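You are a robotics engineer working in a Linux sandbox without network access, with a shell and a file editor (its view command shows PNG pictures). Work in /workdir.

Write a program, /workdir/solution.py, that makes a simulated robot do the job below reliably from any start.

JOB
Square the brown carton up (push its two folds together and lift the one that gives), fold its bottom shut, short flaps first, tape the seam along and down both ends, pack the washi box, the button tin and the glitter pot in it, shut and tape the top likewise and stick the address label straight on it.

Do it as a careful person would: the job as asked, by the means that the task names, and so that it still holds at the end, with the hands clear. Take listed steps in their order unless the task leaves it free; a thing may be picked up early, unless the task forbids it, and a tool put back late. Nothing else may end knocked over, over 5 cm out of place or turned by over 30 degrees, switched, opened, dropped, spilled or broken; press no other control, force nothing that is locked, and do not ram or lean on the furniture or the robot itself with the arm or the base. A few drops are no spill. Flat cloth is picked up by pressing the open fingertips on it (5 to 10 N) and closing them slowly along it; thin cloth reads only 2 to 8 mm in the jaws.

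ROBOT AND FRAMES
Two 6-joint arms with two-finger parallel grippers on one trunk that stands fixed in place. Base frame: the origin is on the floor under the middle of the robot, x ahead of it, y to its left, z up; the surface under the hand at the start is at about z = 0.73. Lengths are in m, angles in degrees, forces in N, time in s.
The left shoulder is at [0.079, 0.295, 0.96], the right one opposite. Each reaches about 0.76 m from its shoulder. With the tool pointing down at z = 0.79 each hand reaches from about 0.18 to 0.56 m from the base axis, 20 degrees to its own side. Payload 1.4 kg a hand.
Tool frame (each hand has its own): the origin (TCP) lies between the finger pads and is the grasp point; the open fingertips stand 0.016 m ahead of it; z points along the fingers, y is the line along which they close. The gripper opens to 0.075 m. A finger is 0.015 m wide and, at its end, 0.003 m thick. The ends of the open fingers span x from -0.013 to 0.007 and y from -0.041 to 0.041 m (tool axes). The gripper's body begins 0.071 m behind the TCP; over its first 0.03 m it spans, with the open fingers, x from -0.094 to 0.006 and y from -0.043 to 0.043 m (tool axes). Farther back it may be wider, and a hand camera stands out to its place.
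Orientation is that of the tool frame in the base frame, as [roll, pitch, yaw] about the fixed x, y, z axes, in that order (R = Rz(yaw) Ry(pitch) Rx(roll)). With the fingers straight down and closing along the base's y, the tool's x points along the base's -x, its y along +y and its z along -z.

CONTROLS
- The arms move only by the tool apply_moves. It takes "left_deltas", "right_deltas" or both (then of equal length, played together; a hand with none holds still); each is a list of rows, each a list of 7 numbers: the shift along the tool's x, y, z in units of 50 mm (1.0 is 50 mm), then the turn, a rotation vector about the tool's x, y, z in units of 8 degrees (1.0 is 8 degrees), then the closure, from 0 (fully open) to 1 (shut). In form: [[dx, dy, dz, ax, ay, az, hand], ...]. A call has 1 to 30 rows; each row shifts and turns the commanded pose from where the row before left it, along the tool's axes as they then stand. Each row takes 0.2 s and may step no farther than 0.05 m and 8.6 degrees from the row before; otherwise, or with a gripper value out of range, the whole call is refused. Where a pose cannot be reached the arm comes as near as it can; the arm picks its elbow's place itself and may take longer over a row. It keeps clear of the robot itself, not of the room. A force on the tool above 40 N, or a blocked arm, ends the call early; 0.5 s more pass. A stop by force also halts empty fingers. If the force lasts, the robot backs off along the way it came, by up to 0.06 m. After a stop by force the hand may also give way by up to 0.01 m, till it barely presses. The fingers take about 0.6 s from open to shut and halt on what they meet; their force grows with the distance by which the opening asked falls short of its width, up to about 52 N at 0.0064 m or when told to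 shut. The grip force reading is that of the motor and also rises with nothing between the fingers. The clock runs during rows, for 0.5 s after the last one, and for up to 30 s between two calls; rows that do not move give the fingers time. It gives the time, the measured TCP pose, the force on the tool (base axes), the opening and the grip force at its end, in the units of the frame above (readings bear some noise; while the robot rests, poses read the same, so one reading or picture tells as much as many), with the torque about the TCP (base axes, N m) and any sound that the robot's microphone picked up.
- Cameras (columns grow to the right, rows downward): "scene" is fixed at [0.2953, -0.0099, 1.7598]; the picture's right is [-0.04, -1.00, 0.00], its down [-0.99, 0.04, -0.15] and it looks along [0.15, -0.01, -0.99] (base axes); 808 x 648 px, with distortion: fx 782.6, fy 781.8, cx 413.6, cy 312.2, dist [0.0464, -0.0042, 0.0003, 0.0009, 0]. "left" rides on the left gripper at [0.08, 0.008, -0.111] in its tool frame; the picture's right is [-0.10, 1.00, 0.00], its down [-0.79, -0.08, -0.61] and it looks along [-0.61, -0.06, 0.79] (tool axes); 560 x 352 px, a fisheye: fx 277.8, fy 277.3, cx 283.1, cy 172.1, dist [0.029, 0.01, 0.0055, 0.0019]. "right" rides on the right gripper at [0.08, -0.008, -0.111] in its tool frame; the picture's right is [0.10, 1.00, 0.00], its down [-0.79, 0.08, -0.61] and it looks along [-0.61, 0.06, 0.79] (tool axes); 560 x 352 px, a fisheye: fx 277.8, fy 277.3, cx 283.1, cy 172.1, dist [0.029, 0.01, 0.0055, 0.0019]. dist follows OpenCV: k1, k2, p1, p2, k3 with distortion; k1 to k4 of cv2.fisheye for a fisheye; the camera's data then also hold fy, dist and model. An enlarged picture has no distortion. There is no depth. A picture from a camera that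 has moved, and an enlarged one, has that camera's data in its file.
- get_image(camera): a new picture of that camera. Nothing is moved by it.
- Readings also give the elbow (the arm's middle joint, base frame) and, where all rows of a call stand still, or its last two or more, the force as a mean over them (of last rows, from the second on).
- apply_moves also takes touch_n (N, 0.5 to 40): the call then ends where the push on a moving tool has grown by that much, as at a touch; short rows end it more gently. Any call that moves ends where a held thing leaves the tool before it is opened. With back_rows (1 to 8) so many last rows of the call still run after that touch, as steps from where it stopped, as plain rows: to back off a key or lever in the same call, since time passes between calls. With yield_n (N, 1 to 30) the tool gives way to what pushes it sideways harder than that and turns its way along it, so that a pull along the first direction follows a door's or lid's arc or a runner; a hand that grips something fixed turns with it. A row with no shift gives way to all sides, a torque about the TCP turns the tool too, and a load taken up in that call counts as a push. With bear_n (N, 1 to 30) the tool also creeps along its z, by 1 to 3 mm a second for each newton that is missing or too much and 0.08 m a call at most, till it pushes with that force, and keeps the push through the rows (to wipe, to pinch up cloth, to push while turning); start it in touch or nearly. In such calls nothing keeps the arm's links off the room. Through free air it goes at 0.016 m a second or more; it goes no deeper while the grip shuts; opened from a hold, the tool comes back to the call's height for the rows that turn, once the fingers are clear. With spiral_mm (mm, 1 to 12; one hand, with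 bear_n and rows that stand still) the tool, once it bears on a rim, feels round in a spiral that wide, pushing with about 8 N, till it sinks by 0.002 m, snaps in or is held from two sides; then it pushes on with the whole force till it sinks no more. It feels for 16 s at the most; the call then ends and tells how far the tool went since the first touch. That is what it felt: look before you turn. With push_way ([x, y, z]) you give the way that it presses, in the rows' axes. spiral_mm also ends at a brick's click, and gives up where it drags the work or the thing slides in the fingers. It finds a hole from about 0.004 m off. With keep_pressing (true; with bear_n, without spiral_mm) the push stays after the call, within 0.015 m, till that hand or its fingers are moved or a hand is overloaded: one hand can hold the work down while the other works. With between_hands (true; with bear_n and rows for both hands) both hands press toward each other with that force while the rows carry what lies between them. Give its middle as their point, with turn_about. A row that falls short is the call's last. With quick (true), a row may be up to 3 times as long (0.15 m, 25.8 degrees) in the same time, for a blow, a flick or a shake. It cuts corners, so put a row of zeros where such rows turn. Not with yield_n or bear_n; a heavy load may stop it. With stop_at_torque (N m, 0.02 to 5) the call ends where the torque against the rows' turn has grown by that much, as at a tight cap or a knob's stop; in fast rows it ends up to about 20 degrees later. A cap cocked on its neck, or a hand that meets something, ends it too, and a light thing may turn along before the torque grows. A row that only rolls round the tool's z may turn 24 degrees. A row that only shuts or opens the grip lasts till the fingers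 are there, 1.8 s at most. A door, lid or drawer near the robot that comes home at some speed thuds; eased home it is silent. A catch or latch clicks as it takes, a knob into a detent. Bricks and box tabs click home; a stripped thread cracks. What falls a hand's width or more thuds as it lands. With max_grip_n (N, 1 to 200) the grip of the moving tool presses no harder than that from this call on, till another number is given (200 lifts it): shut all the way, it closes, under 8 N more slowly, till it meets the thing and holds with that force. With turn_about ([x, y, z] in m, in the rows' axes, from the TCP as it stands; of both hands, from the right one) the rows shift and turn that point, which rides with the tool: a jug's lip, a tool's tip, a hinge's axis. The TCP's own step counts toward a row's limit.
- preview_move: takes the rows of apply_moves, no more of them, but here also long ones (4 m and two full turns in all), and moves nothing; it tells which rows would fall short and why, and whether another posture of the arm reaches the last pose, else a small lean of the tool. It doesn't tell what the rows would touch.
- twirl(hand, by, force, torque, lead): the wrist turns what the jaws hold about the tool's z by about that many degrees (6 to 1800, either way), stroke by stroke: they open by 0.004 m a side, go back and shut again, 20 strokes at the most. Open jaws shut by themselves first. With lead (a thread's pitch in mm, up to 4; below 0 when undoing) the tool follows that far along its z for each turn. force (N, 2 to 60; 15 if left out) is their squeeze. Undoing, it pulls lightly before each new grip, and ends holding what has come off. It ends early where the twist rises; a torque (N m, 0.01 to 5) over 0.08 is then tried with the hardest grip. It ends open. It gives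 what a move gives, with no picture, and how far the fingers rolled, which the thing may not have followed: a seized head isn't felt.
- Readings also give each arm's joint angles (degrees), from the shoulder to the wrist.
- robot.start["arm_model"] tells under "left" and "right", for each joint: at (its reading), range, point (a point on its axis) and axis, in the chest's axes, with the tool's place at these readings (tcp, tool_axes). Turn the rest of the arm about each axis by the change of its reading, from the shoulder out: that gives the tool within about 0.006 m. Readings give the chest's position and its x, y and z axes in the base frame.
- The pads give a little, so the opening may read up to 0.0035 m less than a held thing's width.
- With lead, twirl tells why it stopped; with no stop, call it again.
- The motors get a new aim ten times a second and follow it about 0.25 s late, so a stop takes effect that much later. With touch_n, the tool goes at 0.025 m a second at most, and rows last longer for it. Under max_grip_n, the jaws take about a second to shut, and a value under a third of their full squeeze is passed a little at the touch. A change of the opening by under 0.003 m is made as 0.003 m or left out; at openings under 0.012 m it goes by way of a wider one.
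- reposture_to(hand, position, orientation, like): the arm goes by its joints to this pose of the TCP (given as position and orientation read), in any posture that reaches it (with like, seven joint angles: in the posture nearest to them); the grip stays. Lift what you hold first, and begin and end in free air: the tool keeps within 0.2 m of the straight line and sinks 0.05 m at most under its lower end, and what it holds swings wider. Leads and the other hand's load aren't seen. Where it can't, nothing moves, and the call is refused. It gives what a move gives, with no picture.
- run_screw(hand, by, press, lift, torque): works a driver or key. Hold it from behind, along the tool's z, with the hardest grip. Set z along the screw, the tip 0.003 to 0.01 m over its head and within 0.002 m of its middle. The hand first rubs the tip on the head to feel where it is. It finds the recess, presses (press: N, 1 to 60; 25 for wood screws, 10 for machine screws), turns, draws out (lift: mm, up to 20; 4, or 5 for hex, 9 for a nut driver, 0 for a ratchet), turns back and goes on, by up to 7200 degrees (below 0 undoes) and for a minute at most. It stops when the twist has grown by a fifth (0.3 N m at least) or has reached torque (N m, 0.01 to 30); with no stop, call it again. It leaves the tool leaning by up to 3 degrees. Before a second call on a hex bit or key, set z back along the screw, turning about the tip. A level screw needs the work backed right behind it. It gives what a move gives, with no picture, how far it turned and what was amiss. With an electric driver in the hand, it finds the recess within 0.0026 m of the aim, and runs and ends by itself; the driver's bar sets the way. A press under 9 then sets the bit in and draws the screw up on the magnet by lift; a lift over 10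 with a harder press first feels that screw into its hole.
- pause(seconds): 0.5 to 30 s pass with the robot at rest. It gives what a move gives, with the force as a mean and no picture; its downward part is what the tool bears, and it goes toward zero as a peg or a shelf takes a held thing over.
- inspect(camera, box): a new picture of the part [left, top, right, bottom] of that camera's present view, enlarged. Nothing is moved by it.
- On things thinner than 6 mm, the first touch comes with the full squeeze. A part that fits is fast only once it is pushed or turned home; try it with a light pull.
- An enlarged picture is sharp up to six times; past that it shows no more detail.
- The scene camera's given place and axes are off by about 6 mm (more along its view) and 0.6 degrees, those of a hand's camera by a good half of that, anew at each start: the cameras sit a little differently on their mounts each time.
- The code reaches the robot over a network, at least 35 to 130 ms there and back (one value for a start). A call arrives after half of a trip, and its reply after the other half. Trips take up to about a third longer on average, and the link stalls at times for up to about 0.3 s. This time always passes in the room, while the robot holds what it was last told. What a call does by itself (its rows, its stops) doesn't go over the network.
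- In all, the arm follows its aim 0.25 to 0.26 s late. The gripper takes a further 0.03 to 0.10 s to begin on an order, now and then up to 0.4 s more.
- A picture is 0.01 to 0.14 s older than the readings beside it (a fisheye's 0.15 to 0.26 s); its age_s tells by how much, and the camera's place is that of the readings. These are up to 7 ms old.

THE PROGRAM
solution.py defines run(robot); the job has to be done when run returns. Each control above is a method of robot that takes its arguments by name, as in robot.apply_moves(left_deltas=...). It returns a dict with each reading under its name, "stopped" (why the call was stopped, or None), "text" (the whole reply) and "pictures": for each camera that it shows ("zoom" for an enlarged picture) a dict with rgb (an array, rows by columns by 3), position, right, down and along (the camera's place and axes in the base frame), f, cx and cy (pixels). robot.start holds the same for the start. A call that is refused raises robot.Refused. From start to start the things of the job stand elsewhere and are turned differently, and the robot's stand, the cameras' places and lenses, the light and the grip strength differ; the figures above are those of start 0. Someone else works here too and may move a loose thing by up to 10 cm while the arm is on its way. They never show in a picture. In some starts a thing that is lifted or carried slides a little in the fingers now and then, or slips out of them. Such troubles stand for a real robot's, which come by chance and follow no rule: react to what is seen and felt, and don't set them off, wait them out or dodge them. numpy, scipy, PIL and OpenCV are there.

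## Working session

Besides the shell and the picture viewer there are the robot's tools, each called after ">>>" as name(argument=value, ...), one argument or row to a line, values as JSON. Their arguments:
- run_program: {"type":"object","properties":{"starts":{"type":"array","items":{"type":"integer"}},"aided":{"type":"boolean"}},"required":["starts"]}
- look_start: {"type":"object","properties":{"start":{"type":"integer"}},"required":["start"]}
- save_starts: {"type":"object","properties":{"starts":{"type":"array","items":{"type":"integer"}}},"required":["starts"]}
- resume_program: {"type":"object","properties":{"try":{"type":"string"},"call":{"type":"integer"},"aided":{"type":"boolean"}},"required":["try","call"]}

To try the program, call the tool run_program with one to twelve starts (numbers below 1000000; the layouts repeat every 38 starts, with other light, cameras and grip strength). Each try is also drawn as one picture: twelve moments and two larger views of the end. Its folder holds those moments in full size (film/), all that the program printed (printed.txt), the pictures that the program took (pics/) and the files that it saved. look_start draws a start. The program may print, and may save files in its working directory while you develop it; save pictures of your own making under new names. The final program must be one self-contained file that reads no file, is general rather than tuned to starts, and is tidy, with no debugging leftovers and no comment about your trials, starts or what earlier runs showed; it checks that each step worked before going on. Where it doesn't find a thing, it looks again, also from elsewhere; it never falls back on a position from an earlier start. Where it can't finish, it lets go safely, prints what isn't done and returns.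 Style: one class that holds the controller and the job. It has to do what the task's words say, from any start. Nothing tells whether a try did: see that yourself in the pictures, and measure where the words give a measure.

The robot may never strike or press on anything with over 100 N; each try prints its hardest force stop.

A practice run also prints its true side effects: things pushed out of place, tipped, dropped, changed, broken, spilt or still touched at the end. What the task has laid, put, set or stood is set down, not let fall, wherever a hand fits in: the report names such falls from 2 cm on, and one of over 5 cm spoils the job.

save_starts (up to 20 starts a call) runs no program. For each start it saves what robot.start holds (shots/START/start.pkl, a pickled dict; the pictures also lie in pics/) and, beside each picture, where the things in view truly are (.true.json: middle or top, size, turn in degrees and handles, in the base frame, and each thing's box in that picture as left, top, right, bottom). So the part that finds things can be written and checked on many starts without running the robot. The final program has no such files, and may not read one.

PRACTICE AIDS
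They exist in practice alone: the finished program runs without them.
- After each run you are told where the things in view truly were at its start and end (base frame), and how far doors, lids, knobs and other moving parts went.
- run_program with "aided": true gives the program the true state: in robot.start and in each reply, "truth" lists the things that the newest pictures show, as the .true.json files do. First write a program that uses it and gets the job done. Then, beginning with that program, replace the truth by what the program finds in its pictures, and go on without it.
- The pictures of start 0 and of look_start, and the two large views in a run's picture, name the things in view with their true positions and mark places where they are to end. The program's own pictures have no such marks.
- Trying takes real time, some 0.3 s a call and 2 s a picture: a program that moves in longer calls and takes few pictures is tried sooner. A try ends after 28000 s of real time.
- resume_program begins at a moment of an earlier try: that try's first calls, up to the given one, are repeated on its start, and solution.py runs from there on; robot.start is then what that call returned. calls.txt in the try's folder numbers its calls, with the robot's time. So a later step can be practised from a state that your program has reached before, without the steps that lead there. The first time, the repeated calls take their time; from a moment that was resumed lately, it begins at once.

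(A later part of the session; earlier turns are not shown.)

```bash
cd /workdir && cat src/16_fit.py src/30_see.py
```

```text
CORNERS = np.array([(x, y, z) for x in (1, -1) for y in (1, -1) for z in (1, -1)])
CIRCLE = np.array([(cos(angle), sin(angle), 0) for angle in range(0, 360, 20)])


def cuboid(top, yaw, size):
    return top + ((CORNERS - Z) * size / 2) @ turn(Z, yaw).T


def cylinder(top, radius, height):
    return np.vstack([top + radius * CIRCLE, top + radius * CIRCLE - height * Z])


def panels(eye, centre, axes, shear, upper=(0, 0, 0, 0), lower=0):
    """The carton's walls and flaps in the order in which they cover each other, seen from a point above.

    upper gives the angles of the left, right, near and far flap at one end, lower that of all at the other."""
    across, end = np.array([sin(shear), -cos(shear), 0]), np.array([cos(shear), sin(shear), 0])
    out, half = np.array([end, -end, -X, X]), np.array([0.08 * across, 0.08 * across, 0.11 * Y, 0.11 * Y])
    middle = half[::-1] * [[1], [-1], [-1], [1]] + CARD / 2 * out
    boards = [(middle, half, np.tile(WALL / 2 * Z, (4, 1)), CARD / 2 * out)]
    for up, fold in ((Z, np.c_[list(upper)]), (-Z, lower)):
        reach = FLAP / 2 * (cos(fold) * up - sin(fold) * out)
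        boards.append((middle + np.outer([0.046, 0.046, 0.049, 0.049], up) + reach, 0.98 * half, reach,
                       CARD / 2 * (cos(fold) * out + sin(fold) * up)))
    boards = np.vstack(np.swapaxes(boards, 1, 2)) @ axes.T
    boards = boards[np.argsort(boards[:, 0] @ ((eye - centre) * [1, 1, 5]))]
    return centre + boards[:, :1] + CORNERS @ boards[:, 1:]


def shrunk(camera, factor):
    return dict(camera, tints=cv2.resize(camera['tints'], None, fx=1 / factor, fy=1 / factor, interpolation=cv2.INTER_AREA),
                f=camera['f'] / factor, fy=camera.get('fy', camera['f']) / factor,
                cx=(camera['cx'] + 0.5) / factor - 0.5, cy=(camera['cy'] + 0.5) / factor - 0.5)


def render(camera, parts):
    """An image that shows convex parts, each given by its corners, as their numbers from 1 on."""
    image = np.zeros(camera['tints'].shape[:2], np.uint8)
    pixels = np.int32(16 * project(camera, np.vstack(parts)))
    for number, corners in enumerate(np.split(pixels, np.cumsum([len(part) for part in parts[:-1]], dtype=int)), 1):
        cv2.fillConvexPoly(image, cv2.convexHull(corners), number, shift=4)
    return image


def above(values, level, width):
    """1 where values lie well above a level, -1 where they lie well below it."""
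    return np.clip((values - level) / width, -1, 1)


def climb(score, starts, strides):
    """The values of the highest score, sought from the best of some starts."""
    simplex = max(starts, key=score) + np.vstack([np.zeros(len(strides)), np.diag(strides)])
    return optimize.minimize(lambda trial: -score(trial), simplex[0], method='Nelder-Mead',
                             options={'initial_simplex': simplex, 'maxfev': 20 * len(strides)}).x


def card_scorer(camera, factor, masked, model):
    """A function that tells how well a model of panels agrees with a picture in colour, shading and edges.

    The colour counts neither in deep shadow nor on the masked parts of the room, which are as brown as card."""
    def edges(axis):
        slope = np.diff(cv2.GaussianBlur(light, (0, 0), 0.7), axis=axis)
        return 6 / factor * (cv2.GaussianBlur(np.tanh(abs(slope) / 0.06), (0, 0), 1) - 0.2)

    def score(values):
        parts = model(*values)
        image, normals = render(camera, parts), (parts[:, 0] - parts[:, 1]) / CARD
        upward = normals[:, 2] * np.sign((normals * (camera['position'] - parts[:, 0])).sum(axis=1))
        shading = cv2.LUT(image, np.resize(np.float32([0, *above(upward, 0.3, 0.3)]), 256))
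        return (np.vdot(gain, image > 0) + 0.3 * np.vdot(bright, shading)
                + np.vdot(across, image[:, 1:] != image[:, :-1]) + np.vdot(down, image[1:] != image[:-1]))

    camera = shrunk(camera, factor)
    red, yellow, light = cv2.split(camera['tints'])
    gain = above(red + yellow, np.interp(light, [-1.2, -0.5], [0.03, 0.09]), 0.05) * np.clip(light + 1.9, 0, 1)
    counts = (render(camera, masked) == 0) & (red + yellow < 0.4)
    gain = np.where(ndimage.binary_fill_holes(cv2.blur(gain * counts, (3, 3)) > 0), np.maximum(gain, 0), gain)
    gain = np.where(counts, gain, np.minimum(gain, 0.15)).astype(np.float32)
    bright, down, across = counts * above(light, -0.55, 0.2), edges(0), edges(1)
    return score


def fit_tube(camera, masked, near):
    """Score, middle of the lower long wall, yaw, shear and flap angles of the carton where it lies on its side."""
    def model(x, y, yaw, shear):
        shear = np.clip(shear, 2, 105)
        return panels(camera['position'], np.array([x, y, TABLE + CARD + 0.08 * sin(shear)]), turn(Z, yaw) @ turn(Y, -90), shear)

    rough, fine = (card_scorer(camera, factor, masked, model) for factor in (4, 2))
    starts = [climb(rough, [(*(near + shift)[:2], yaw, shear) for shift in (0, *0.09 * CIRCLE[::2]) for yaw in (-25, 0, 25)],
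                    (0.02, 0.02, 8, 16)) for shear in (2, 45, 90)]
    x, y, yaw, shear = values = climb(fine, starts, (0.005, 0.005, 2, 4))
    shear = np.clip(shear, 2, 105)
    return fine(values), np.array([x, y, TABLE]) + 0.08 * cos(shear) * turn(Z, yaw) @ Y, yaw, shear, np.zeros(4)


def fit_carton(camera, masked, level, near):
    """Score, rim, yaw, shear and flap angles of the carton where it stands."""
    def shear(yaw, ends):
        return 90 + np.clip(ends - yaw, -35, 35) * (level == UPENDED)

    def model(x, y, yaw, ends, *flaps):
        return panels(camera['position'], np.array([x, y, level - WALL / 2]), turn(Z, yaw), shear(yaw, ends), flaps, 90 * (level == UPRIGHT))

    def fine(values):
        """Adds to the score how far the flaps' free edges lie where the flutes of the card show."""
        boards = model(*values)
        ends = (boards[:, [0, 4]] + boards[:, [1, 5]]) / 2
        ends = ends[(ends[:, 0, 2] > level - 0.02) & (np.linalg.norm(boards[:, 0] - boards[:, 2], axis=1) < WALL - 0.005)]
        return shapes(values) + 90 * np.nansum(sample(camera, flutes, np.linspace(ends[:, 0], ends[:, 1], 20)[1:-1]))

    def placed(flaps):
        x, y, yaw = climb(lambda v: rough([*v, v[2], *flaps]), [(*(near[:2] + shift), 0) for shift in (0, *0.08 * CIRCLE[::3, :2])],
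                          (0.025, 0.025, 20))
        best = max((moved(rough, [(x, y, yaw + sector + by, yaw + sector + by) for by in (-15, 0, 15)], flaps, 0.008)
                    for sector in (0, 45, 90, 135)), key=rough)
        return moved(shapes, [best[:4]], flaps, 0.003)

    def moved(score, starts, flaps, stride):
        return np.r_[climb(lambda v: score([*v, *flaps]), starts, stride * np.array([1, 1, 700, 700])), flaps]

    rough, shapes = (card_scorer(camera, factor, masked, model) for factor in (4, 2))
    flutes = cv2.GaussianBlur(np.tanh(cv2.cornerMinEigenVal(camera['tints'][..., 2].copy(), 5) / 0.015), (0, 0), 2.5)
    values = max(map(placed, ((0, 0, 0, 0), (68, 68, -2, -2), (88, 88, 52, 52), (90, 90, 90, 90))), key=fine)
    for flap in range(7, 3, -1):
        angles = range(-30, 20 if values[4:6].max() < 20 else 91, 2) if flap > 5 else range(82 if values[6:].max() > 35 else -6, 91, 4)
        other = max((np.r_[values[:flap], angle, values[flap + 1:]] for angle in angles), key=fine)
        if fine(other) > fine(values) + 5 * abs(other - values).sum():
            values = other
    leaning_over = np.r_[-FLAP * sin(1) * turn(Z, values[2])[:2, 0], 0, 0, 0, 0, 1, -1] * (values[6:].max() < 20)
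    values = max((values + by * leaning_over for by in range(-8, 9, 2)), key=lambda other: fine(other) - 5 * abs(other[6] - other[7]))
    x, y, yaw, ends, *_ = values = moved(fine, [values[:4]], values[4:], 0.002)
    flaps = values[[4, 5, 6, 7] if abs(wrap(yaw)) < 90 else [5, 4, 7, 6]]
    return shapes(values), np.array([x, y, level + 0.004 * (flaps[2:].min() > 30)]), wrap(yaw, 180), shear(yaw, ends), flaps


def fit_held_carton(camera, middle, yaw, level):
    """Rim and yaw of the shut carton under a hand, which may have shifted it a little."""
    def model(x, y, yaw):
        return panels(camera['position'], np.array([x, y, level - WALL / 2]), turn(Z, yaw), 90, (90,) * 4, 90 * (level == UPRIGHT))

    starts = [(*(middle + turn(Z, yaw) @ [sway, 0, 0])[:2], yaw) for sway in np.arange(-0.02, 0.025, 0.004)]
    x, y, yaw = climb(card_scorer(camera, 2, [cuboid(middle, yaw, (0, 0, 0))], model), starts, (0.002, 0.002, 1))
    return np.array([x, y, middle[2]]), yaw


def carton_block(middle, yaw, shear, flaps):
    if middle[2] > LYING:
        return Block(middle + FLAP * cos(flaps.min()) * Z, yaw, (2 * HALF_WIDTH + 0.01, 2 * HALF_LENGTH + 0.01, WALL))
    wall = 0.16 * (sin(shear) * Z - cos(shear) * turn(Z, yaw) @ Y)
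    return Block(middle + wall * [0.5, 0.5, 1], yaw, (WALL + 2 * FLAP, 2 * HALF_LENGTH + 0.16 * abs(cos(shear)), wall[2]))


def tape_cover(camera, points):
    """In what share of its length a strip of points shows the width of the tape, which is redder than card."""
    redness = sample(camera, camera['tints'], points) @ [1, 0, 0.08]
    return np.mean((redness > np.percentile(redness, 35, axis=0) + 0.04).mean(axis=0) > 0.25)


def hues(camera):
    """For each colour of the job's things, how clearly each pixel shows it, from -1 to 1."""
    red, yellow, light = cv2.split(camera['tints'])
    grey, bright = above(-red - yellow, 0.1, 0.06), above(cv2.morphologyEx(light, cv2.MORPH_CLOSE, np.ones((5, 5))), -0.45, 0.2)
    return {'washi box': above(np.minimum(yellow - 2 * red, yellow), np.interp(light, [-1.5, -0.5], [0.15, 0.09]), 0.05),
            'button tin': above(-red, 0.27, 0.1),
            'glitter pot': above(np.minimum(red - yellow, -1.3 * yellow), 0.35, 0.15),
            'red': above(np.minimum(red - yellow, 1.5 * red + yellow), 0.2, 0.1),
            'orange': above(np.minimum(yellow, 2 * red), 0.16, 0.07),
            'brown': above(red + yellow, 0.09, 0.05),
            'grey': grey, 'white': np.minimum(grey, bright), 'dark': np.minimum(grey, -bright),
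            'glare': np.minimum(above(-red - yellow, 0, 0.05), above(light, 0, 0.1)),
            'hidden': 0.45 * np.minimum(above(-red - yellow, -0.05, 0.06), above(-light, 0.9, 0.3)) - 0.55}


def spots(camera, gain, width, near, reach):
    """The few points, level with a point and within reach of it, round which the gain is highest."""
    points, count = near + grid(*[np.arange(-reach, reach, 0.004)] * 2, 0), int(width / 0.004)
    mean = ndimage.gaussian_filter(np.nan_to_num(sample(camera, gain, points), nan=-1), count / 3, mode='constant', cval=-1)
    peaks = mean == ndimage.maximum_filter(mean, count)
    return points[peaks][np.argsort(-mean[peaks])[:4]]


def fit_solids(camera, gains, model, starts, strides):
    """The values at which each of a model's parts best covers its gain, and the mean gain under them."""
    def score(values):
        image = render(camera, model(*values))
        return sum(np.vdot(gain, image == number) for number, gain in enumerate(gains, 1))

    values = climb(score, [climb(score, starts, strides)], np.array(strides) / 3)
    return values, score(values) / (np.count_nonzero(render(camera, model(*values))) + 50)


def fit_thing(camera, name, near, reach, inside=False):
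    """One of the goods as a block, or None where the picture does not show it within reach of a point.

    Print and glare leave holes in its colour, which are filled. Inside the dark carton less of it needs to show."""
    def model(x, y, yaw=0):
        top = np.array([x, y, near[2]])
        return [cylinder(top, size[0] / 2, size[2]) if rounded else cuboid(top, yaw, size)]

    size, seen = GOODS[name], hues(camera)
    rounded = size[0] == size[1]
    if inside and not rounded:
        seen[name] = np.maximum(seen[name], seen['glare'])
    radius = int(0.4 * size[1] * camera['f'] / np.linalg.norm(camera['position'] - near))
    filled = cv2.morphologyEx(seen[name], cv2.MORPH_CLOSE, cv2.getStructuringElement(cv2.MORPH_ELLIPSE, (2 * radius + 1,) * 2))
    for outline in cv2.findContours(np.uint8((filled > 0) * (not inside)), cv2.RETR_EXTERNAL, cv2.CHAIN_APPROX_SIMPLE)[0]:
        filled = np.maximum(filled, cv2.fillConvexPoly(-np.ones_like(filled), cv2.convexHull(outline), 0.7))
    gain = np.max([filled, 0.45 * seen['white'] - 0.55, seen['hidden']], axis=0)
    spot = spots(camera, filled, size[0], near - size[2] / 2 * Z, reach)[0]
    starts = [(*spot[:2], yaw)[:3 - rounded] for yaw in range(-90, 90, 15)]
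    (x, y, *yaw), share = fit_solids(camera, [gain], model, starts, (0.008, 0.008, 10)[:3 - rounded])
    coloured = np.vdot(seen[name] > 0, render(camera, model(x, y, *yaw)).astype(float)) > 80
    return Block(np.array([x, y, near[2]]), sum(yaw), size) if share > (-0.4 if inside else 0.3) and coloured else None


def feeder_parts(middle, yaw):
    """The mat, the feeder and the label on it as blocks, given the middle of the label."""
    return [Block(np.r_[middle[:2], z] + ahead * turn(Z, yaw) @ Y, yaw, size) for ahead, z, size in (
        (-0.072, MAT, (0.17, 0.32, 0)), (0.026, LABEL_HEIGHT, (0.12, 0.118, 0.075)), (0, LABEL_HEIGHT, LABEL))]


def fit_feeder(camera, near):
    """Middle and yaw of the label on its feeder, or None."""
    def model(x, y, yaw):
        return [cuboid(*part) for part in feeder_parts((x, y), yaw)]

    seen, scale = hues(camera), camera['f'] / np.linalg.norm(camera['position'] - near)
    beside_dark = ndimage.maximum_filter(ndimage.minimum_filter(seen['dark'], int(0.008 * scale)), int(0.11 * scale))
    places = near, *spots(camera, np.minimum(seen['white'], beside_dark), 0.09, near, 0.27)
    (x, y, yaw), share = fit_solids(camera, [0.5 * seen['brown'], seen['dark'], 1.5 * seen['white']], model,
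                                    [(x, y, yaw) for x, y, _ in places for yaw in range(-180, 180, 12)], (0.01, 0.01, 6))
    white = np.vdot(seen['white'], render(camera, model(x, y, yaw)) == 3) / (LABEL[0] * LABEL[1] * scale**2)
    return (np.array([x, y, LABEL_HEIGHT]), yaw) if share > 0.33 and white > 0.2 else None


def fit_label(camera, places, yaw):
    """Middle and yaw of the label on the carton, or None. It is sought round the places where it should be."""
    seen, height = hues(camera), places[0][2]
    starts = [(*(place + shift)[:2], yaw + by) for place in places for shift in (0, *0.02 * CIRCLE[::3]) for by in (-12, 0, 12)]
    (x, y, yaw), share = fit_solids(camera, [np.maximum(seen['white'], seen['hidden'])],
                                    lambda x, y, yaw: [cuboid([x, y, height], yaw, LABEL)], starts, (0.006, 0.006, 5))
    middle = np.array([x, y, height])
    return (middle, yaw) if share > 0.25 and np.linalg.norm(places - middle, axis=1).min() < 0.05 else None


def gun_at(x, y, yaw, stance='flat'):
    return Gun(np.array([x, y, TABLE + STANCES[stance][2]]), wrap(yaw), stance)


def gun_axes(gun):
    return turn(Z, gun.yaw) @ turn(Y, STANCES[gun.stance][1]) @ turn(X, STANCES[gun.stance][0])


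def gun_point(gun, point):
    return gun.handle + gun_axes(gun) @ point


def gun_parts(gun, eye):
    """The space round the gun's handle, its roller, roll, hub and handle, and the plate where it faces the eye."""
    axes = gun_axes(gun)
    side = np.sign((eye - gun.handle) @ axes[:, 2])
    parts = [cuboid(0.017 * Z, 0, (0.15, 0.06, 0.034)), cylinder(ROLLER + 0.024 * Z, ROLLER_RADIUS, 0.048),
             cylinder(GUN_ROLL + 0.024 * Z, ROLL_RADIUS, 0.048), cylinder(GUN_ROLL + 0.024 * side * Z, 0.037, 0),
             cuboid(0.017 * Z, 0, (0.125, HANDLE_WIDTH, 0.034)), GUN_PLATE]
    return [gun.handle + part @ axes.T for part in parts[:5 + (side < 0)]]


def fit_gun(camera, expected):
    """The resting tape gun, or None. It is sought where it is expected and wherever its colours show."""
    def fit(stance):
        starts = [(*(expected.handle + shift)[:2], expected.yaw + by) for shift in (0, *0.02 * CIRCLE[::3]) for by in (-8, 0, 8)]
        anchors = (GUN_ROLL + 0.035 * Y, 0 * Y) if stance == 'flipped' else (GUN_ROLL, GUN_ROLL + 0.03 * X)
        starts += [(*(spot - gun_axes(gun_at(0, 0, yaw, stance)) @ anchor)[:2], yaw)
                   for spot, anchor, yaw in product(coloured, anchors, range(0, 360, 8))]
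        values, share = fit_solids(camera, gains, lambda *trial: gun_parts(gun_at(*trial, stance), camera['position']), starts, (0.01, 0.01, 5))
        image = render(camera, gun_parts(gun_at(*values, stance), camera['position']))
        roll, handle = (np.count_nonzero((image == number) & (gains[number - 1] > 0)) > 60 for number in (3, 5))
        unmoved = stance == expected.stance and np.linalg.norm(values[:2] - expected.handle[:2]) < 0.03
        shown = handle and (roll or unmoved and np.count_nonzero(image == 3) < 200)
        return shown * share * np.count_nonzero(image), *values, stance

    seen = hues(camera)
    coloured = spots(camera, np.maximum(seen['orange'], seen['red']), 0.08, expected.handle + 0.02 * Z, 0.5)
    orange, red = (np.maximum(seen[hue], seen['hidden']) for hue in ('orange', 'red'))
    gains = [-0.5 * np.maximum(red, 0), 0.2 * np.maximum(orange, seen['grey']), 0.7 * np.maximum(orange, red - 1),
             0.5 * np.maximum(red, orange - 1), red, 0.3 * seen['grey'] - 0.1]
    score, *values = max(map(fit, STANCES))
    return gun_at(*values) if score > 400 else None


def fit_fingers(camera, position, axes):
    """The shift, across the line of sight, from where the shut fingers are read to be to where they show."""
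    across = np.array([camera['right'], camera['down']])
    window = render(camera, [position + FINGERTIP * axes[:, 2] + 0.035 * CIRCLE[:, :2] @ across])
    starts = grid(*[np.arange(-0.024, 0.025, 0.008)] * 2, 0).reshape(-1, 3)[:, :2]
    return fit_solids(camera, [hues(camera)['grey'] * window], lambda *shift: [position + FINGERS @ axes.T + shift @ across],
                      starts, (0.004, 0.004))[0] @ across

    # Looking

    def develop(self, name, picture):
        """Adds to a picture its tints, as they differ from that of the table."""
        camera = dict(picture, **{key: np.array(picture[key], float) for key in ('position', 'right', 'down', 'along')})
        camera['position'] -= self.eye_error * (name == 'scene')
        if name not in self.wood:
            self.wood[name] = table_tint(camera)
        return dict(camera, tints=tints(camera['rgb']) - self.wood[name])

    def look(self, point=None, size=0.55):
        """A picture of the scene camera, enlarged round a point where one is given."""
        if point is None:
            return self.develop('scene', self.robot.get_image(camera='scene')['pictures']['scene'])
        half = self.eye['f'] * size / 2 / np.linalg.norm(point - self.eye['position']) * np.array([1, 0.85])
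        corner = np.clip(project(self.eye, point) - half, 0, np.maximum(self.eye['size'] - 2 * half, 0))
        box = np.r_[corner, np.minimum(corner + 2 * half, self.eye['size'])].astype(int).tolist()
        return self.develop('scene', self.robot.inspect(camera='scene', box=box)['pictures']['zoom'])

    def glance(self, hand):
        return self.develop(hand, self.robot.get_image(camera=hand)['pictures'][hand])

    def peek(self, hand, target, eye, aslant=38):
        """A picture of a hand's camera, taken from a point toward a target that lies so far aslant of the fingers."""
        lens = axes_from([-sin(aslant), -0.06 * SIDE[hand], cos(aslant)], Z)
        turns = [turn(target - eye, roll) @ axes_from(target - eye, X) @ lens.T for roll in range(0, 360, 15)]
        poses = [(eye - axes @ [0.08, 0.008 * SIDE[hand], -0.111], axes) for axes in turns]
        self.closure[hand] = OPEN
        self.travel(hand, *max(poses, key=lambda pose: min(margin(hand, *pose), 700 * clearance(*pose, self.others()))))
        self.wait(0.5)
        return self.glance(hand)

    def overlook(self, hand, point, aside=0):
        """A picture of a place from above, in which the fingers do not hide it."""
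        way = flat(point - BASE[hand])
        eye = point - way + turn(Z, aside) @ unit(way) * np.clip(np.linalg.norm(way) - 0.1, 0.2, 0.4) + 0.37 * Z
        return self.peek(hand, point, eye, 19)

    def views(self, point):
        """Pictures of a place from one side after the other."""
        self.park()
        yield self.look(point, 0.7)
        for aside in (0, -12, 12):
            camera = self.overlook(HANDS[int(point[1] < 0)], point, aside)
            self.park()
            yield camera

    def search(self, name, fit, point):
        """What a fit finds in the first picture that shows a thing, near a point or else anywhere on the table."""
        for near in (point, *(np.array([self.edge + 0.2, y, point[2]]) for y in (-0.1, 0.25, -0.5))):
            for camera in self.views(near):
                found = fit(camera, near)
                if found:
                    return found
        raise RuntimeError(f'the {name} was not found')

    def survey(self):
        """Learns the table's colour in each camera, and finds the table's edge, the wall and the leaflet."""
        left_view, _ = (self.develop(hand, self.robot.start['pictures'][hand]) for hand in HANDS)
        self.park()
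        camera = self.look()
        self.eye = dict(camera, rgb=None, tints=None, size=np.array(camera['rgb'].shape[1::-1]))
        self.edge, self.things['wall'], self.things['leaflet'] = find_room(camera, left_view)

    def calibrate(self):
        """Finds how far the scene camera is off, by where it shows the fingertips in front of the flat carton."""
        errors = []
        for hand, along, heights in (('left', 0.06, (0.2, 0.11)), ('right', -0.2, (0.11, 0.2))):
            self.closure[hand] = SHUT
            ray = unit(self.eye['position'] - self.at(-0.03, along, 0))
            for height in heights:
                point = self.at(-0.03, along, 0) + ray * height / ray[2]
                poses = [tip(point, leaning(hand, lean, forward)) for lean in range(-45, 46, 15) for forward in (0, 15, 30)]
                self.swing(**{hand: max(poses, key=lambda pose: abs(pose[1][:, 1] @ ray) + min(margin(hand, *pose) - 8, 0))})
                shift = fit_fingers(shrunk(self.look(point, 0.2), 2), *self.pose(hand))
                errors.append(shift - ray * shift[2] / ray[2])
            self.park(hand)
        self.eye_error = np.mean(errors, axis=0)

    def find_carton(self, *levels):
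        """Looks how the carton is placed. levels tell how it may be: LYING, UPENDED or UPRIGHT. Returns the picture."""
        self.park()
        masked = [cuboid(*feeder_parts(*self.label)[0]._replace(size=(0.2, 0.35, 0))), *gun_parts(self.gun, self.eye['position'])[1:]]
        for _ in range(3):
            near = self.things['carton'].top
            camera = self.look(np.r_[near[:2], TABLE + 0.09], 0.6)
            fits = {level: fit_tube(camera, masked, near) if level == LYING else fit_carton(camera, masked, level, near)
                    for level in levels or [self.level]}
            self.level = max(fits, key=lambda level: fits[level][0])
            _, self.middle, self.yaw, self.shear, self.flaps = fits[self.level]
            self.things['carton'] = carton_block(self.middle, self.yaw, self.shear, self.flaps)
            if np.linalg.norm((self.things['carton'].top - near)[:2]) < 0.07:
                break
        return camera

    def expect_carton(self, place):
        self.things['carton'] = self.things['carton']._replace(top=np.r_[place[:2], self.things['carton'].top[2]])

    def find_label(self):
        self.label = self.search('label', fit_feeder, self.label[0])
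        self.things['feeder'] = Block(self.label[0] + 0.014 * turn(Z, self.label[1]) @ Y, self.label[1], (0.12, 0.142, 0.075))

    def find_thing(self, name):
        seen = self.search(name, lambda camera, near: fit_thing(camera, name, near, 0.25), self.things[name].top)
        self.things[name] = self.resting(seen, seen.top)

    def resting(self, thing, place):
        """A thing as it stands at a place, on the mat or on the table."""
        on_mat = distance(flat(place), feeder_parts(*self.label)[0]) == 0
        return thing._replace(top=np.r_[place[:2], (MAT if on_mat else TABLE) + thing.size[2]])

    def sight_gun(self, expected):
        """The gun as it shows from over its handle, or from higher up where that is out of reach."""
        hold = self.best_hold(expected) if expected.stance == 'flat' else None
        if hold is None:
            return fit_gun(self.overlook('right', gun_point(expected, GUN_MIDDLE)), expected)
        self.closure['right'] = OPEN
        self.travel('right', *self.gun_grasp(expected, hold, 0.13))
        self.wait(0.5)
        return fit_gun(self.glance('right'), expected)

    def find_gun(self):
        """Looks for the tape gun where it should be, then all over the right of the table, till two looks agree."""
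        for place in (None, (0.45, -0.62), (0.4, -0.45), (0.65, -0.55), (0.35, -0.78), (0.6, -0.75), (0.5, -0.2)):
            guess = fit_gun(self.overlook('right', np.r_[place, TABLE]), gun_at(*place, 0)) if place else self.gun
            for _ in range(3):
                seen = guess and self.sight_gun(guess)
                if seen and np.linalg.norm(seen.handle - guess.handle) < 0.05 and seen.stance[:3] == guess.stance[:3]:
                    self.gun = seen
                    return
                guess = seen
        raise RuntimeError('the tape gun was not found')
```

```bash
cd /workdir && cat src/10_geo.py src/20_ctl.py src/80_job.py
```

```text
"""Squares up, closes, packs, tapes and labels a carton with two arms."""
from collections import namedtuple
from itertools import product

import cv2
import numpy as np
from scipy import ndimage, optimize
from scipy.spatial.transform import Rotation

X, Y, Z = np.eye(3)
DOWN = np.diag([-1.0, 1.0, -1.0])
HANDS = ('left', 'right')
SIDE = {'left': 1, 'right': -1}
BASE = {hand: np.array([0.06, 0.3 * SIDE[hand], 0.96]) for hand in HANDS}
OPEN, SHUT = 0.0, 1.0
JOINT_RANGE = np.array([[-148, 173], [-88, 118], [2, 175], [-88, 88], [2, 178], [-118, 118]])
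STIFFNESS = np.array([300, 300, 300, 25, 14, 12])
FINGERTIP, SPAN = 0.016, 0.075

TABLE = 0.73
HALF_LENGTH, HALF_WIDTH, WALL, FLAP, CARD = 0.1134, 0.0833, 0.096, 0.08, 0.0035
HEADING = 15
ROLLER, ROLLER_RADIUS = np.array([0.231, -0.034, 0.0]), 0.012
GUN_GRIP, GUN_MIDDLE, GUN_WEIGHT = np.array([0.035, 0.0, -0.007]), np.array([0.11, 0.012, 0.0]), 4.9
MAT, FLOOR = TABLE + 0.006, TABLE + 0.008
GOODS = {'washi box': (0.1, 0.046, 0.028), 'button tin': (0.052, 0.052, 0.032), 'glitter pot': (0.042, 0.042, 0.05)}
SLOTS = {'washi box': (-0.032, -0.032, 0), 'button tin': (-0.028, 0.064, -20), 'glitter pot': (0.03, -0.006, 0)}
FORK = 0.04
HANDLE_WIDTH, HANDLE_END = 0.022, 0.065
LABEL_HEIGHT, LABEL_OFFSET = TABLE + 0.081, 0.036
LABEL = 0.076, 0.114, 0
GUN_ROLL, ROLL_RADIUS = np.array([0.126, 0.027, 0.0]), 0.0535
# How the tape gun may rest: its roll and pitch, and the height of its handle.
STANCES = {'flat': (0, 0, 0.029), 'flipped': (180, -3, 0.022), 'on its nose': (90, -7, 0.018), 'on its roll': (-90, -20, 0.032)}
GUN_OUTLINE = np.array([ROLLER] + [(x, y, z) for z in (-0.03, 0.03) for x, y in (
    (-0.062, 0), (0.1, 0.078), (0.15, 0.078), (0.245, -0.03), (0.235, -0.047))])
GUN_PLATE = np.array([(x, y, -0.027) for x, y in ((0.048, -0.015), (0.048, 0.04), (0.155, 0.044), (0.241, -0.027), (0.232, -0.037))])
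FINGERS = np.array([(x, side * y, z) for side in (1, -1) for x, y, z in (
    (0.007, 0.003, 0.016), (-0.006, 0.003, 0.016), (0.01, 0.009, -0.015), (0.012, 0.016, -0.05), (-0.066, 0.008, -0.05))])
LYING, UPENDED, UPRIGHT = TABLE, TABLE + 0.177, TABLE + 0.097


def unit(vector):
    return np.asarray(vector, float) / np.linalg.norm(vector)


def sin(degrees):
    return np.sin(np.radians(degrees))


def cos(degrees):
    return np.cos(np.radians(degrees))


def wrap(degrees, period=360):
    return (degrees + period / 2) % period - period / 2


def flat(vector):
    return vector * np.array([1, 1, 0])


def bearing(vector):
    return np.degrees(np.arctan2(vector[1], vector[0]))


def turn(axis, degrees):
    x, y, z = unit(axis)
    cross = np.array([[0, -z, y], [z, 0, -x], [-y, x, 0]])
    return np.eye(3) + sin(degrees) * cross + (1 - cos(degrees)) * cross @ cross


def turn_vector(axes):
    return Rotation.from_matrix(axes).as_rotvec(degrees=True)


def axes_from(z, x):
    z = unit(z)
    x = unit(x - z * (x @ z))
    return np.column_stack([x, np.cross(z, x), z])


def tip(point, axes):
    """The tool pose that puts the fingertips at a point."""
    return np.asarray(point, float) - FINGERTIP * axes[:, 2], axes


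def leaning(hand, sideways, forward, yaw=0):
    """Tool axes with the fingers down, tilted toward the other hand and away from the robot."""
    return turn(Z, yaw) @ turn(X, -SIDE[hand] * sideways) @ turn(Y, -forward) @ DOWN


def slanting(hand, slope, forward, yaw):
    """Tool axes with the fingers sloping down toward the other hand, closing level, the camera on top."""
    return turn(Z, yaw) @ turn(Y, -forward) @ turn(X, -SIDE[hand] * (90 - slope)) @ turn(Z, -90 * -SIDE[hand]) @ DOWN


def joints(hand, position, axes):
    """Joint angles for a tool pose, and the arm's stretch (over 1: out of reach)."""
    mirror = -SIDE[hand]
    wrist = position - axes @ [0.044, 0, 0.1664] - BASE[hand]
    heading = bearing(wrist)
    local = turn(Z, -heading) @ axes
    pitch, yaw = np.arctan2(-local[2, 2], local[0, 2]), np.arcsin(np.clip(local[1, 2], -1, 1))
    out = np.hypot(*wrist[:2]) - 0.02 - 0.074 * np.cos(pitch)
    up = wrist[2] + 0.074 * np.sin(pitch)
    upper, fore, span = 0.264, 0.25224, np.hypot(out, up)
    shoulder = np.arctan2(out, up) - np.arccos(np.clip((upper**2 + span**2 - fore**2) / (2 * upper * span), -1, 1))
    elbow = np.pi + 0.24018 - np.arccos(np.clip((upper**2 + fore**2 - span**2) / (2 * upper * fore), -1, 1))
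    back = np.array([np.sin(pitch), 0, np.cos(pitch)]) @ local
    roll = np.arctan2(back[1], -back[0])
    rest = np.degrees([shoulder, elbow, pitch - shoulder - elbow + np.pi / 2, np.pi / 2 - mirror * yaw, mirror * roll])
    return np.r_[mirror * heading, rest], span / (upper + fore)


def tool_pose(hand, angles):
    """The tool pose for joint angles."""
    mirror = -SIDE[hand]
    heading, shoulder, elbow, bend, yaw, roll = angles
    forearm = shoulder + elbow - 13.761
    arm = turn(Z, mirror * heading)
    link = arm @ turn(Y, shoulder + elbow + bend - 90)
    axes = link @ turn(Z, mirror * (90 - yaw)) @ axes_from(X, -Z) @ turn(Z, mirror * roll)
    wrist = arm @ (0.02 * X + 0.264 * turn(Y, shoulder) @ Z + 0.25224 * turn(Y, forearm) @ Z) + 0.074 * link @ X
    return wrist + BASE[hand] + axes @ [0.044, 0, 0.1664], axes


def margin(hand, position, axes):
    """How far a pose lies inside the arm's reach, in about degrees."""
    angles, stretch = joints(hand, position, axes)
    return min((angles - JOINT_RANGE[:, 0]).min(), (JOINT_RANGE[:, 1] - angles).min(), (1 - stretch) * 500)


def pressing(hand, point, roll):
    """The steepest pose in which the fingertips reach down on a point."""
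    poses = [tip(point, leaning(hand, 0, lean, bearing(point - BASE[hand])) @ turn(Z, roll)) for lean in range(10, 66, 5)]
    return next((pose for pose in poses if min(margin(hand, pose[0] + up * Z, pose[1]) for up in (-0.01, 0.04)) > 5), poses[-1])


NUDGES = [turn(axis, by) for axis in (X, Y, Z, X + Y, X - Y, X + Z, X - Z, Y + Z, Y - Z) for by in (2, -2)]


def eased(hand, position, axes, pivot):
    """The pose, tilted about a point of the tool as far as is needed to reach it, or else one near it."""
    point = position + axes @ pivot
    for _ in range(30):
        if margin(hand, point - axes @ pivot, axes) >= 2:
            break
        axes = max((nudge @ axes for nudge in NUDGES), key=lambda a: margin(hand, point - a @ pivot, a))
    position = point - axes @ pivot
    if margin(hand, position, axes) > 0:
        return position, axes
    return tool_pose(hand, np.clip(joints(hand, position, axes)[0], JOINT_RANGE[:, 0] + [2, 2, 22, 2, 2, 2], JOINT_RANGE[:, 1] - 2))


def pushing(hand, position, axes, forces):
    """The aim at which the soft arm, at this pose, exerts the forces, each given with its point on the tool."""
    angles = joints(hand, position, axes)[0]
    poses = [tool_pose(hand, angles + step) for step in np.vstack([np.zeros(6), np.eye(6)])]
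    torque = np.zeros(6)
    for point, force in forces:
        places = np.array([p + a @ point for p, a in poses])
        torque += np.degrees(places[1:] - places[0]) @ force
    if not torque.any():
        return position, axes
    return tool_pose(hand, np.clip(angles + np.degrees(torque / STIFFNESS), *(JOINT_RANGE + [1, -1]).T))


# An upright box: the middle of its top, its turn, and its length, width and height.
Block = namedtuple('Block', 'top yaw size')

# The resting tape gun: the middle of its handle, its turn, and its stance.
Gun = namedtuple('Gun', 'handle yaw stance')

# How the label is pinched: from how far round its side, with what slope across and tilt along it, and the camera's side.
Pinch = namedtuple('Pinch', 'hand side slope tilt flip')

# The open hand as balls in the tool's axes: x, y, z and radius. The first eight are the fingers.
HAND_BALLS = np.array([(x, side * y, z, radius) for x, y, z, radius in (
    (-0.003, 0.038, 0.012, 0.007), (0, 0.038, -0.02, 0.008), (-0.025, 0.038, -0.012, 0.008), (-0.05, 0.038, -0.036, 0.008),
    (-0.08, 0.036, -0.064, 0.01), (-0.08, 0.03, -0.088, 0.016), (-0.008, 0.03, -0.088, 0.016), (-0.044, 0.01, -0.125, 0.04),
    (-0.044, 0.01, -0.17, 0.04), (0.04, 0, -0.122, 0.01), (0.088, 0.005, -0.12, 0.02)) for side in (1, -1)])


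def distance(points, block):
    local = (points - block.top) @ turn(Z, block.yaw)
    local[..., :2] = abs(local[..., :2]) - np.array(block.size[:2]) / 2
    return np.linalg.norm(np.maximum(local, 0), axis=-1)


def balls(position, axes, closure=OPEN):
    centres = HAND_BALLS[:, :3].copy()
    centres[:8, 1] *= 1 - 0.9 * closure
    return position + centres @ axes.T


def swept(hand, start, end, count):
    """Poses on the way between two sets of joint angles, raised at the shoulder where the hand would dip."""
    way = np.linspace(start, end, count + 1)
    lowest = np.array([balls(*tool_pose(hand, angles))[:, 2].min() for angles in way])
    way[:, 1] -= 150 * np.maximum(np.linspace(lowest[0], lowest[-1], count + 1) - lowest, 0)
    return [tool_pose(hand, angles) for angles in way[1:]]


def gap(pose, other):
    """The least gap between two hands."""
    apart = np.linalg.norm(balls(*pose)[:, None] - balls(*other), axis=-1)
    return (apart - HAND_BALLS[:, 3] - HAND_BALLS[:, 3:]).min()


def clearance(position, axes, blocks, closure=OPEN):
    """The least gap between the hand and the blocks or the mat."""
    points, radii = balls(position, axes, closure), HAND_BALLS[:, 3]
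    return min((points[:, 2] - MAT - radii)[6:].min(), *((distance(points, block) - radii).min() for block in blocks))


PARKED = {hand: tip(BASE[hand] + 0.08 * Z + radius * turn(Z, heading) @ X, leaning(hand, 0, 35, heading))
          for hand, heading, radius in (('left', -3, 0.22), ('right', -100, 0.3))}
CARRYING_HOLD, TAPING_HOLD = turn(Y, -25) @ DOWN, turn(Y, -20) @ turn(Z, 180) @ DOWN


class Packer:
    """Drives both arms through the job. A move that is stopped raises InterruptedError,
    and a step that cannot be finished RuntimeError."""

    def __init__(self, robot):
        self.robot = robot
        self.now = robot.start
        self.aim = {hand: self.pose(hand) for hand in HANDS}
        self.closure = {hand: OPEN for hand in HANDS}
        self.goal = dict(self.aim)
        self.sag = {hand: (np.zeros(3), np.eye(3)) for hand in HANDS}
        self.push = {hand: np.zeros(3) for hand in HANDS}
        self.pivot = {hand: FINGERTIP * Z for hand in HANDS}
        self.load = {hand: (np.zeros(3), np.zeros(3)) for hand in HANDS}
        self.misread = {hand: np.zeros(3) for hand in HANDS}
        self.adrift = set()
        self.hold = self.gun_home = self.laid_label = None
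        self.label_pressed = False
        self.things, self.wood, self.taken_from = {'trunk': Block(0.855 * Z, 0, (0.32, 0.94, 1))}, {}, {}
        self.eye_error = np.zeros(3)
        self.track = self.steer = 0

    # Moving

    def pose(self, hand):
        axes = Rotation.from_euler('xyz', self.now[hand + '_orientation'], degrees=True).as_matrix()
        return np.array(self.now[hand + '_position'], float), axes

    def tip_of(self, hand):
        position, axes = self.pose(hand)
        return position + axes @ self.pivot[hand]

    def reaching(self, hand, point, axes):
        """The pose that puts the hand's working point at a point."""
        return point - axes @ self.pivot[hand], axes

    def touching(self, hand, point, axes):
        """The pose in which a hand that leans toward the other one truly has its fingertips at a point."""
        return tip(point + self.misread[hand], axes)

    def play(self, poses, **limits):
        count = max(map(len, poses.values()), default=0)
        for first in range(0, count, 30):
            deltas = {}
            for hand, way in poses.items():
                rows = deltas[hand + '_deltas'] = []
                for position, axes in way[first:first + 30]:
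                    at, facing = self.aim[hand]
                    rows.append([*(facing.T @ (position - at) / 0.05).tolist(),
                                 *(turn_vector(facing.T @ axes) / 8).tolist(), float(self.closure[hand])])
                    self.aim[hand] = position, axes
            self.now = self.robot.apply_moves(**deltas, **limits)
            shortfalls = [text for key, text in self.now.items() if ' hand out' in key]
            self.adrift.update(HANDS if shortfalls or self.now['stopped'] else ())
            if self.now['stopped'] or any(count > 1 or 'short by 0.0 m' not in text for text in shortfalls):
                for hand in poses:
                    self.aim[hand] = self.goal[hand] = self.pose(hand)
                raise InterruptedError(self.now['stopped'] or 'a pose was out of reach')

    def move(self, step=0.03, degrees=7, **ways):
        """Takes each named hand straight through a pose or a list of poses, in step with the other.

        A pose may carry a third item, the force with which the hand pushes from there on."""
        ways = {hand: way if isinstance(way, list) else [way] for hand, way in ways.items()}
        poses = {hand: [self.aim[hand]] for hand in ways}
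        for index in range(max(map(len, ways.values()), default=0)):
            legs = {}
            for hand, way in ways.items():
                position, axes, *push = way[min(index, len(way) - 1)]
                self.push[hand] = push[0] if push else self.push[hand]
                self.goal[hand] = position, axes = eased(hand, position, axes, self.pivot[hand])
                droop, twist = self.sag[hand]
                position, axes = eased(hand, position + droop, twist @ axes, self.pivot[hand])
                position, axes = pushing(hand, position, axes, [(self.pivot[hand], self.push[hand]), self.load[hand]])
                at, facing = poses[hand][-1]
                legs[hand] = at, facing, position - at, turn_vector(facing.T @ axes)
            count = max(1, *(int(np.ceil(max(np.linalg.norm(shift) / step, np.linalg.norm(roll) / degrees) - 1e-6))
                             for _, _, shift, roll in legs.values()))
            for hand, (at, facing, shift, roll) in legs.items():
                poses[hand] += [(at + part * shift, facing @ Rotation.from_rotvec(part * roll, degrees=True).as_matrix())
                                for part in np.arange(1, count + 1) / count]
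        self.play({hand: way[1:] for hand, way in poses.items()})

    def swing(self, **goals):
        """Takes each named hand to a pose by its joints, through free air."""
        ends = {}
        for hand, goal in goals.items():
            self.sag[hand], self.push[hand] = (np.zeros(3), np.eye(3)), np.zeros(3)
            self.goal[hand] = eased(hand, *goal[:2], self.pivot[hand])
            end = pushing(hand, *self.goal[hand], [self.load[hand]])
            ends[hand] = np.clip(joints(hand, *self.aim[hand])[0], *JOINT_RANGE.T), joints(hand, *end)[0]
        for count in range(1, 200):
            poses = {hand: [self.aim[hand]] + swept(hand, *ends[hand], count) for hand in ends}
            if all(np.linalg.norm(p[0] - q[0]) < 0.045 and np.linalg.norm(turn_vector(p[1].T @ q[1])) < 8.3
                   for way in poses.values() for p, q in zip(way, way[1:])):
                break
        self.play({hand: way[1:] for hand, way in poses.items()})

    def shift(self, step=0.03, **shifts):
        self.move(step, **{hand: (self.goal[hand][0] + by, self.goal[hand][1]) for hand, by in shifts.items()})

    def lift(self, height, *hands):
        """Ends the hands' push and raises them."""
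        self.push.update({hand: np.zeros(3) for hand in hands})
        self.shift(**{hand: height * Z for hand in hands})

    def lag(self, hand):
        """How far the working point is off its goal."""
        position, axes = self.goal[hand]
        return self.tip_of(hand) - position - axes @ self.pivot[hand]

    def trim(self, *hands):
        """Measures how far the soft arms hang off their goal in free air, and allows for it from here on."""
        for hand in hands:
            (position, axes), (wanted, facing), (droop, twist) = self.pose(hand), self.goal[hand], self.sag[hand]
            self.sag[hand] = droop + 0.8 * (wanted - position), twist @ Rotation.from_rotvec(
                0.8 * turn_vector(facing @ axes.T), degrees=True).as_matrix()
        self.move(**{hand: self.goal[hand] for hand in hands})

    def urge(self, *hands):
        """Has the hands push harder, so that they make up their lag against something springy."""
        self.move(0.008, **{hand: (*self.goal[hand], self.push[hand] - 280 * self.lag(hand).clip(-0.018, 0.018)) for hand in hands})

    def bear_down(self, force, *hands):
        """Has the hands push down harder, step by step, till each is felt to bear with this force."""
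        for _ in range(6):
            self.move(0.008, **{hand: (*self.goal[hand], self.push[hand] - 4 * Z)
                                for hand in hands if self.now[hand + '_contact_force'][2] < force})

    def grip(self, force=200, **closures):
        """Works the fingers. Where that is stopped, they do not stay closed on anything."""
        wider = {hand: min(closure, self.closure[hand]) for hand, closure in closures.items()}
        self.closure.update(closures)
        try:
            self.play({hand: [self.aim[hand]] for hand in closures}, max_grip_n=force)
        except InterruptedError:
            self.closure.update(wider)
            self.play({hand: [self.aim[hand]] for hand in closures})
            raise

    def wait(self, seconds):
        self.now = self.robot.pause(seconds=seconds)

    def park(self, *hands):
        """Takes the hands up and aside, out of the scene camera's view."""
        away = {hand: PARKED[hand] for hand in hands or HANDS if not self.parked(hand)}
        if away:
            self.swing(**away)
        for hand in sorted(self.adrift.intersection(hands or HANDS)):
            self.realign(hand)

    def parked(self, hand):
        return np.linalg.norm(self.goal[hand][0] - PARKED[hand][0]) < 0.001

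    def realign(self, hand):
        """Gives a parked hand its pose outright: after a stop it is only roughly known where it aims."""
        self.aim[hand] = position, axes = PARKED[hand]
        self.adrift.remove(hand)
        self.now = self.robot.reposture_to(hand=hand, position=position.tolist(), like=list(self.now[hand + '_joint angles']),
                                           orientation=Rotation.from_matrix(axes).as_euler('xyz', degrees=True).tolist())

    # The job

    def recover(self):
        """Draws the hands back after a stop, and puts down what they still carry."""
        for height in (0.06, 0.04, 0.02, 0):
            self.sag = {hand: (np.zeros(3), np.eye(3)) for hand in HANDS}
            try:
                self.lift(height, *(hand for hand in HANDS if not self.parked(hand)))
                if self.hold is not None and self.now['right_opening'] > 0.01:
                    self.swing(right=self.gun_grasp(self.gun_rest, self.hold, 0.1))
                    self.lay_gun(self.gun_rest)
                self.hold, self.pivot['right'], self.load['right'] = None, FINGERTIP * Z, (0 * Z, 0 * Z)
                for hand, (position, axes) in list(self.taken_from.items()):
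                    if self.now[hand + '_opening'] > 0.01:
                        self.travel(hand, position + 0.06 * Z, axes)
                        self.set_down(hand, (position, axes))
                self.taken_from.clear()
                self.rise(*HANDS)
                return self.park()
            except (InterruptedError, self.robot.Refused):
                continue

    def insist(self, what, step, done, tries=4):
        """Repeats a step till a look shows that it has worked."""
        for _ in range(tries):
            try:
                step()
            except InterruptedError:
                self.recover()
            if done():
                return
        raise RuntimeError(f'{what} did not work')

    def find_goods(self):
        """Looks where the feeder and the goods that are not yet packed are."""
        self.find_label()
        for name in GOODS.keys() & self.things.keys():
            self.find_thing(name)

    def prepare(self):
        """Looks the table over, chooses the work place and clears the tape gun from it."""
        self.survey()
        self.gun = self.gun_rest = gun_at(np.clip(self.edge + 0.07, 0.3, 0.4), -0.65, 24)
        self.label = np.array([self.edge + 0.27, 0.2, LABEL_HEIGHT]), 0
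        self.find_label()
        mat = feeder_parts(*self.label)[0]
        self.things.update({name: Block(mat.top + size[2] * Z, 0, size) for name, size in GOODS.items()},
                           carton=Block(np.array([self.edge + 0.18, -0.24, TABLE]), 0, (0, 0, 0)))
        self.find_carton(LYING)
        self.calibrate()
        self.find_goods()
        nearest = min(self.things[name].top[1] - np.hypot(*self.things[name].size[:2]) / 2 for name in (*GOODS, 'feeder'))
        front = np.array([self.edge, np.clip(nearest - 0.19, -0.21, -0.15), TABLE])
        self.place = np.r_[np.clip(min(max(self.edge + 0.15, 0.435), self.edge + distance(front, self.things['leaflet']) - 0.2), 0.405, 0.47), front[1:]]
        self.bring_gun(self.gun_rest)

    def work_on_carton(self, what, step, done, *levels):
        """Repeats a step till a look at the carton shows that it has worked."""
        if not done():
            self.insist(what, step, lambda: self.find_carton(*levels) and done(), 7)

    def open_carton(self):
        def attempt():
            for _ in range(3):
                if self.shear < 20 and (np.linalg.norm(self.middle - place) > 0.025 or abs(self.yaw) > 10):
                    self.slide_flat(place)
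                    self.find_carton()
            self.square_up(next(gaps))

        place = np.r_[min(max(self.edge + 0.08, 0.415), self.place[0]), self.place[1:]]
        gaps = iter((0.018, 0.027, 0.014, 0.033) * 2)
        self.find_carton()
        self.work_on_carton('squaring the carton', attempt, lambda: self.shear > 75)
        self.work_on_carton('standing the carton up', self.stand_up, lambda: self.level == UPENDED, LYING, UPENDED)

    def fold(self):
        def squarely(step, yaw=8):
            if abs(wrap(yaw - self.yaw, 180)) > 17 or np.linalg.norm((self.middle - self.place)[:2]) > 0.035:
                self.arrange(self.place, wrap(yaw - self.yaw, 180))
            step()

        def short_flaps():
            if self.flaps[2:].max() > next(limits, -4):
                squarely(lambda: self.spread_long_flaps(next(reaches, 0.13)))
                self.find_carton()
            squarely(self.fold_flaps)

        def long_flaps():
            if self.flaps[2:].max() < 35 and (self.level == UPRIGHT or next(singly)):
                squarely(self.fold_near_flap_first)
            else:
                squarely(self.fold_flaps, 84)

        limits, reaches, singly = iter([1 if self.level == UPRIGHT else 5]), iter((0.11, 0.122)), iter((False, True) * 4)
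        self.work_on_carton('folding the short flaps', short_flaps, lambda: self.flaps[:2].min() > 45)
        self.work_on_carton('folding the long flaps', long_flaps, lambda: self.flaps[2:].min() > 35)

    def tape(self):
        """Tapes the seam from each end in turn. Where the tape does not take, the roller is run a little to either side."""
        def attempt():
            self.bring_gun(self.gun_rest)
            self.find_carton()
            self.fold()
            self.arrange(self.place, wrap(HEADING - self.yaw, 180))
            self.track = track + next(asides)
            self.tape_half()

        for by in (0, -180):
            self.arrange(self.place, wrap(HEADING - self.yaw, 180) + by)
            track, asides = self.track, iter((0, 0, 0.012, -0.012, 0, 0.024, -0.024, 0))
            self.insist('taping', attempt, self.half_taped, 8)

    def close_bottom(self):
        self.fold()
        self.tape()

    def turn_carton_over(self):
        self.arrange(self.place, wrap(HEADING - self.yaw, 180))
        offsets = iter((0.018, 0.03, 0.04, 0.05) * 2)
        self.work_on_carton('turning the carton over', lambda: self.turn_over(next(offsets)),
                            lambda: self.flaps[2:].max() < 35, UPENDED, UPRIGHT)
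        self.level = UPRIGHT

    def pack_goods(self):
        """Packs the goods in their order, but those within reach before one that lies behind them."""
        while rest := [name for name in GOODS if name in self.things]:
            self.find_goods()
            self.pack(next((name for name in rest if self.best_reach(name, self.things[name])[0] >= 1), rest[-1]))

    def close_top(self):
        self.find_carton()
        self.arrange(self.place, wrap(HEADING - self.yaw, 180))
        self.fold()
        self.tape()

    def put_gun_back(self):
        self.find_carton()
        self.arrange(self.place, 0)
        self.bring_gun(self.gun_home)

    def work(self):
        steps = [self.prepare, self.open_carton, self.close_bottom, self.turn_carton_over, self.pack_goods, self.close_top,
                 self.stick_label, self.put_gun_back]
        try:
            while steps:
                steps[0]()
                steps.pop(0)
            self.park()
        except (RuntimeError, InterruptedError, self.robot.Refused) as trouble:
            print(f'Stopped because {trouble}. Not done:', ', '.join(step.__name__.replace('_', ' ') for step in steps))
            self.recover()
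```

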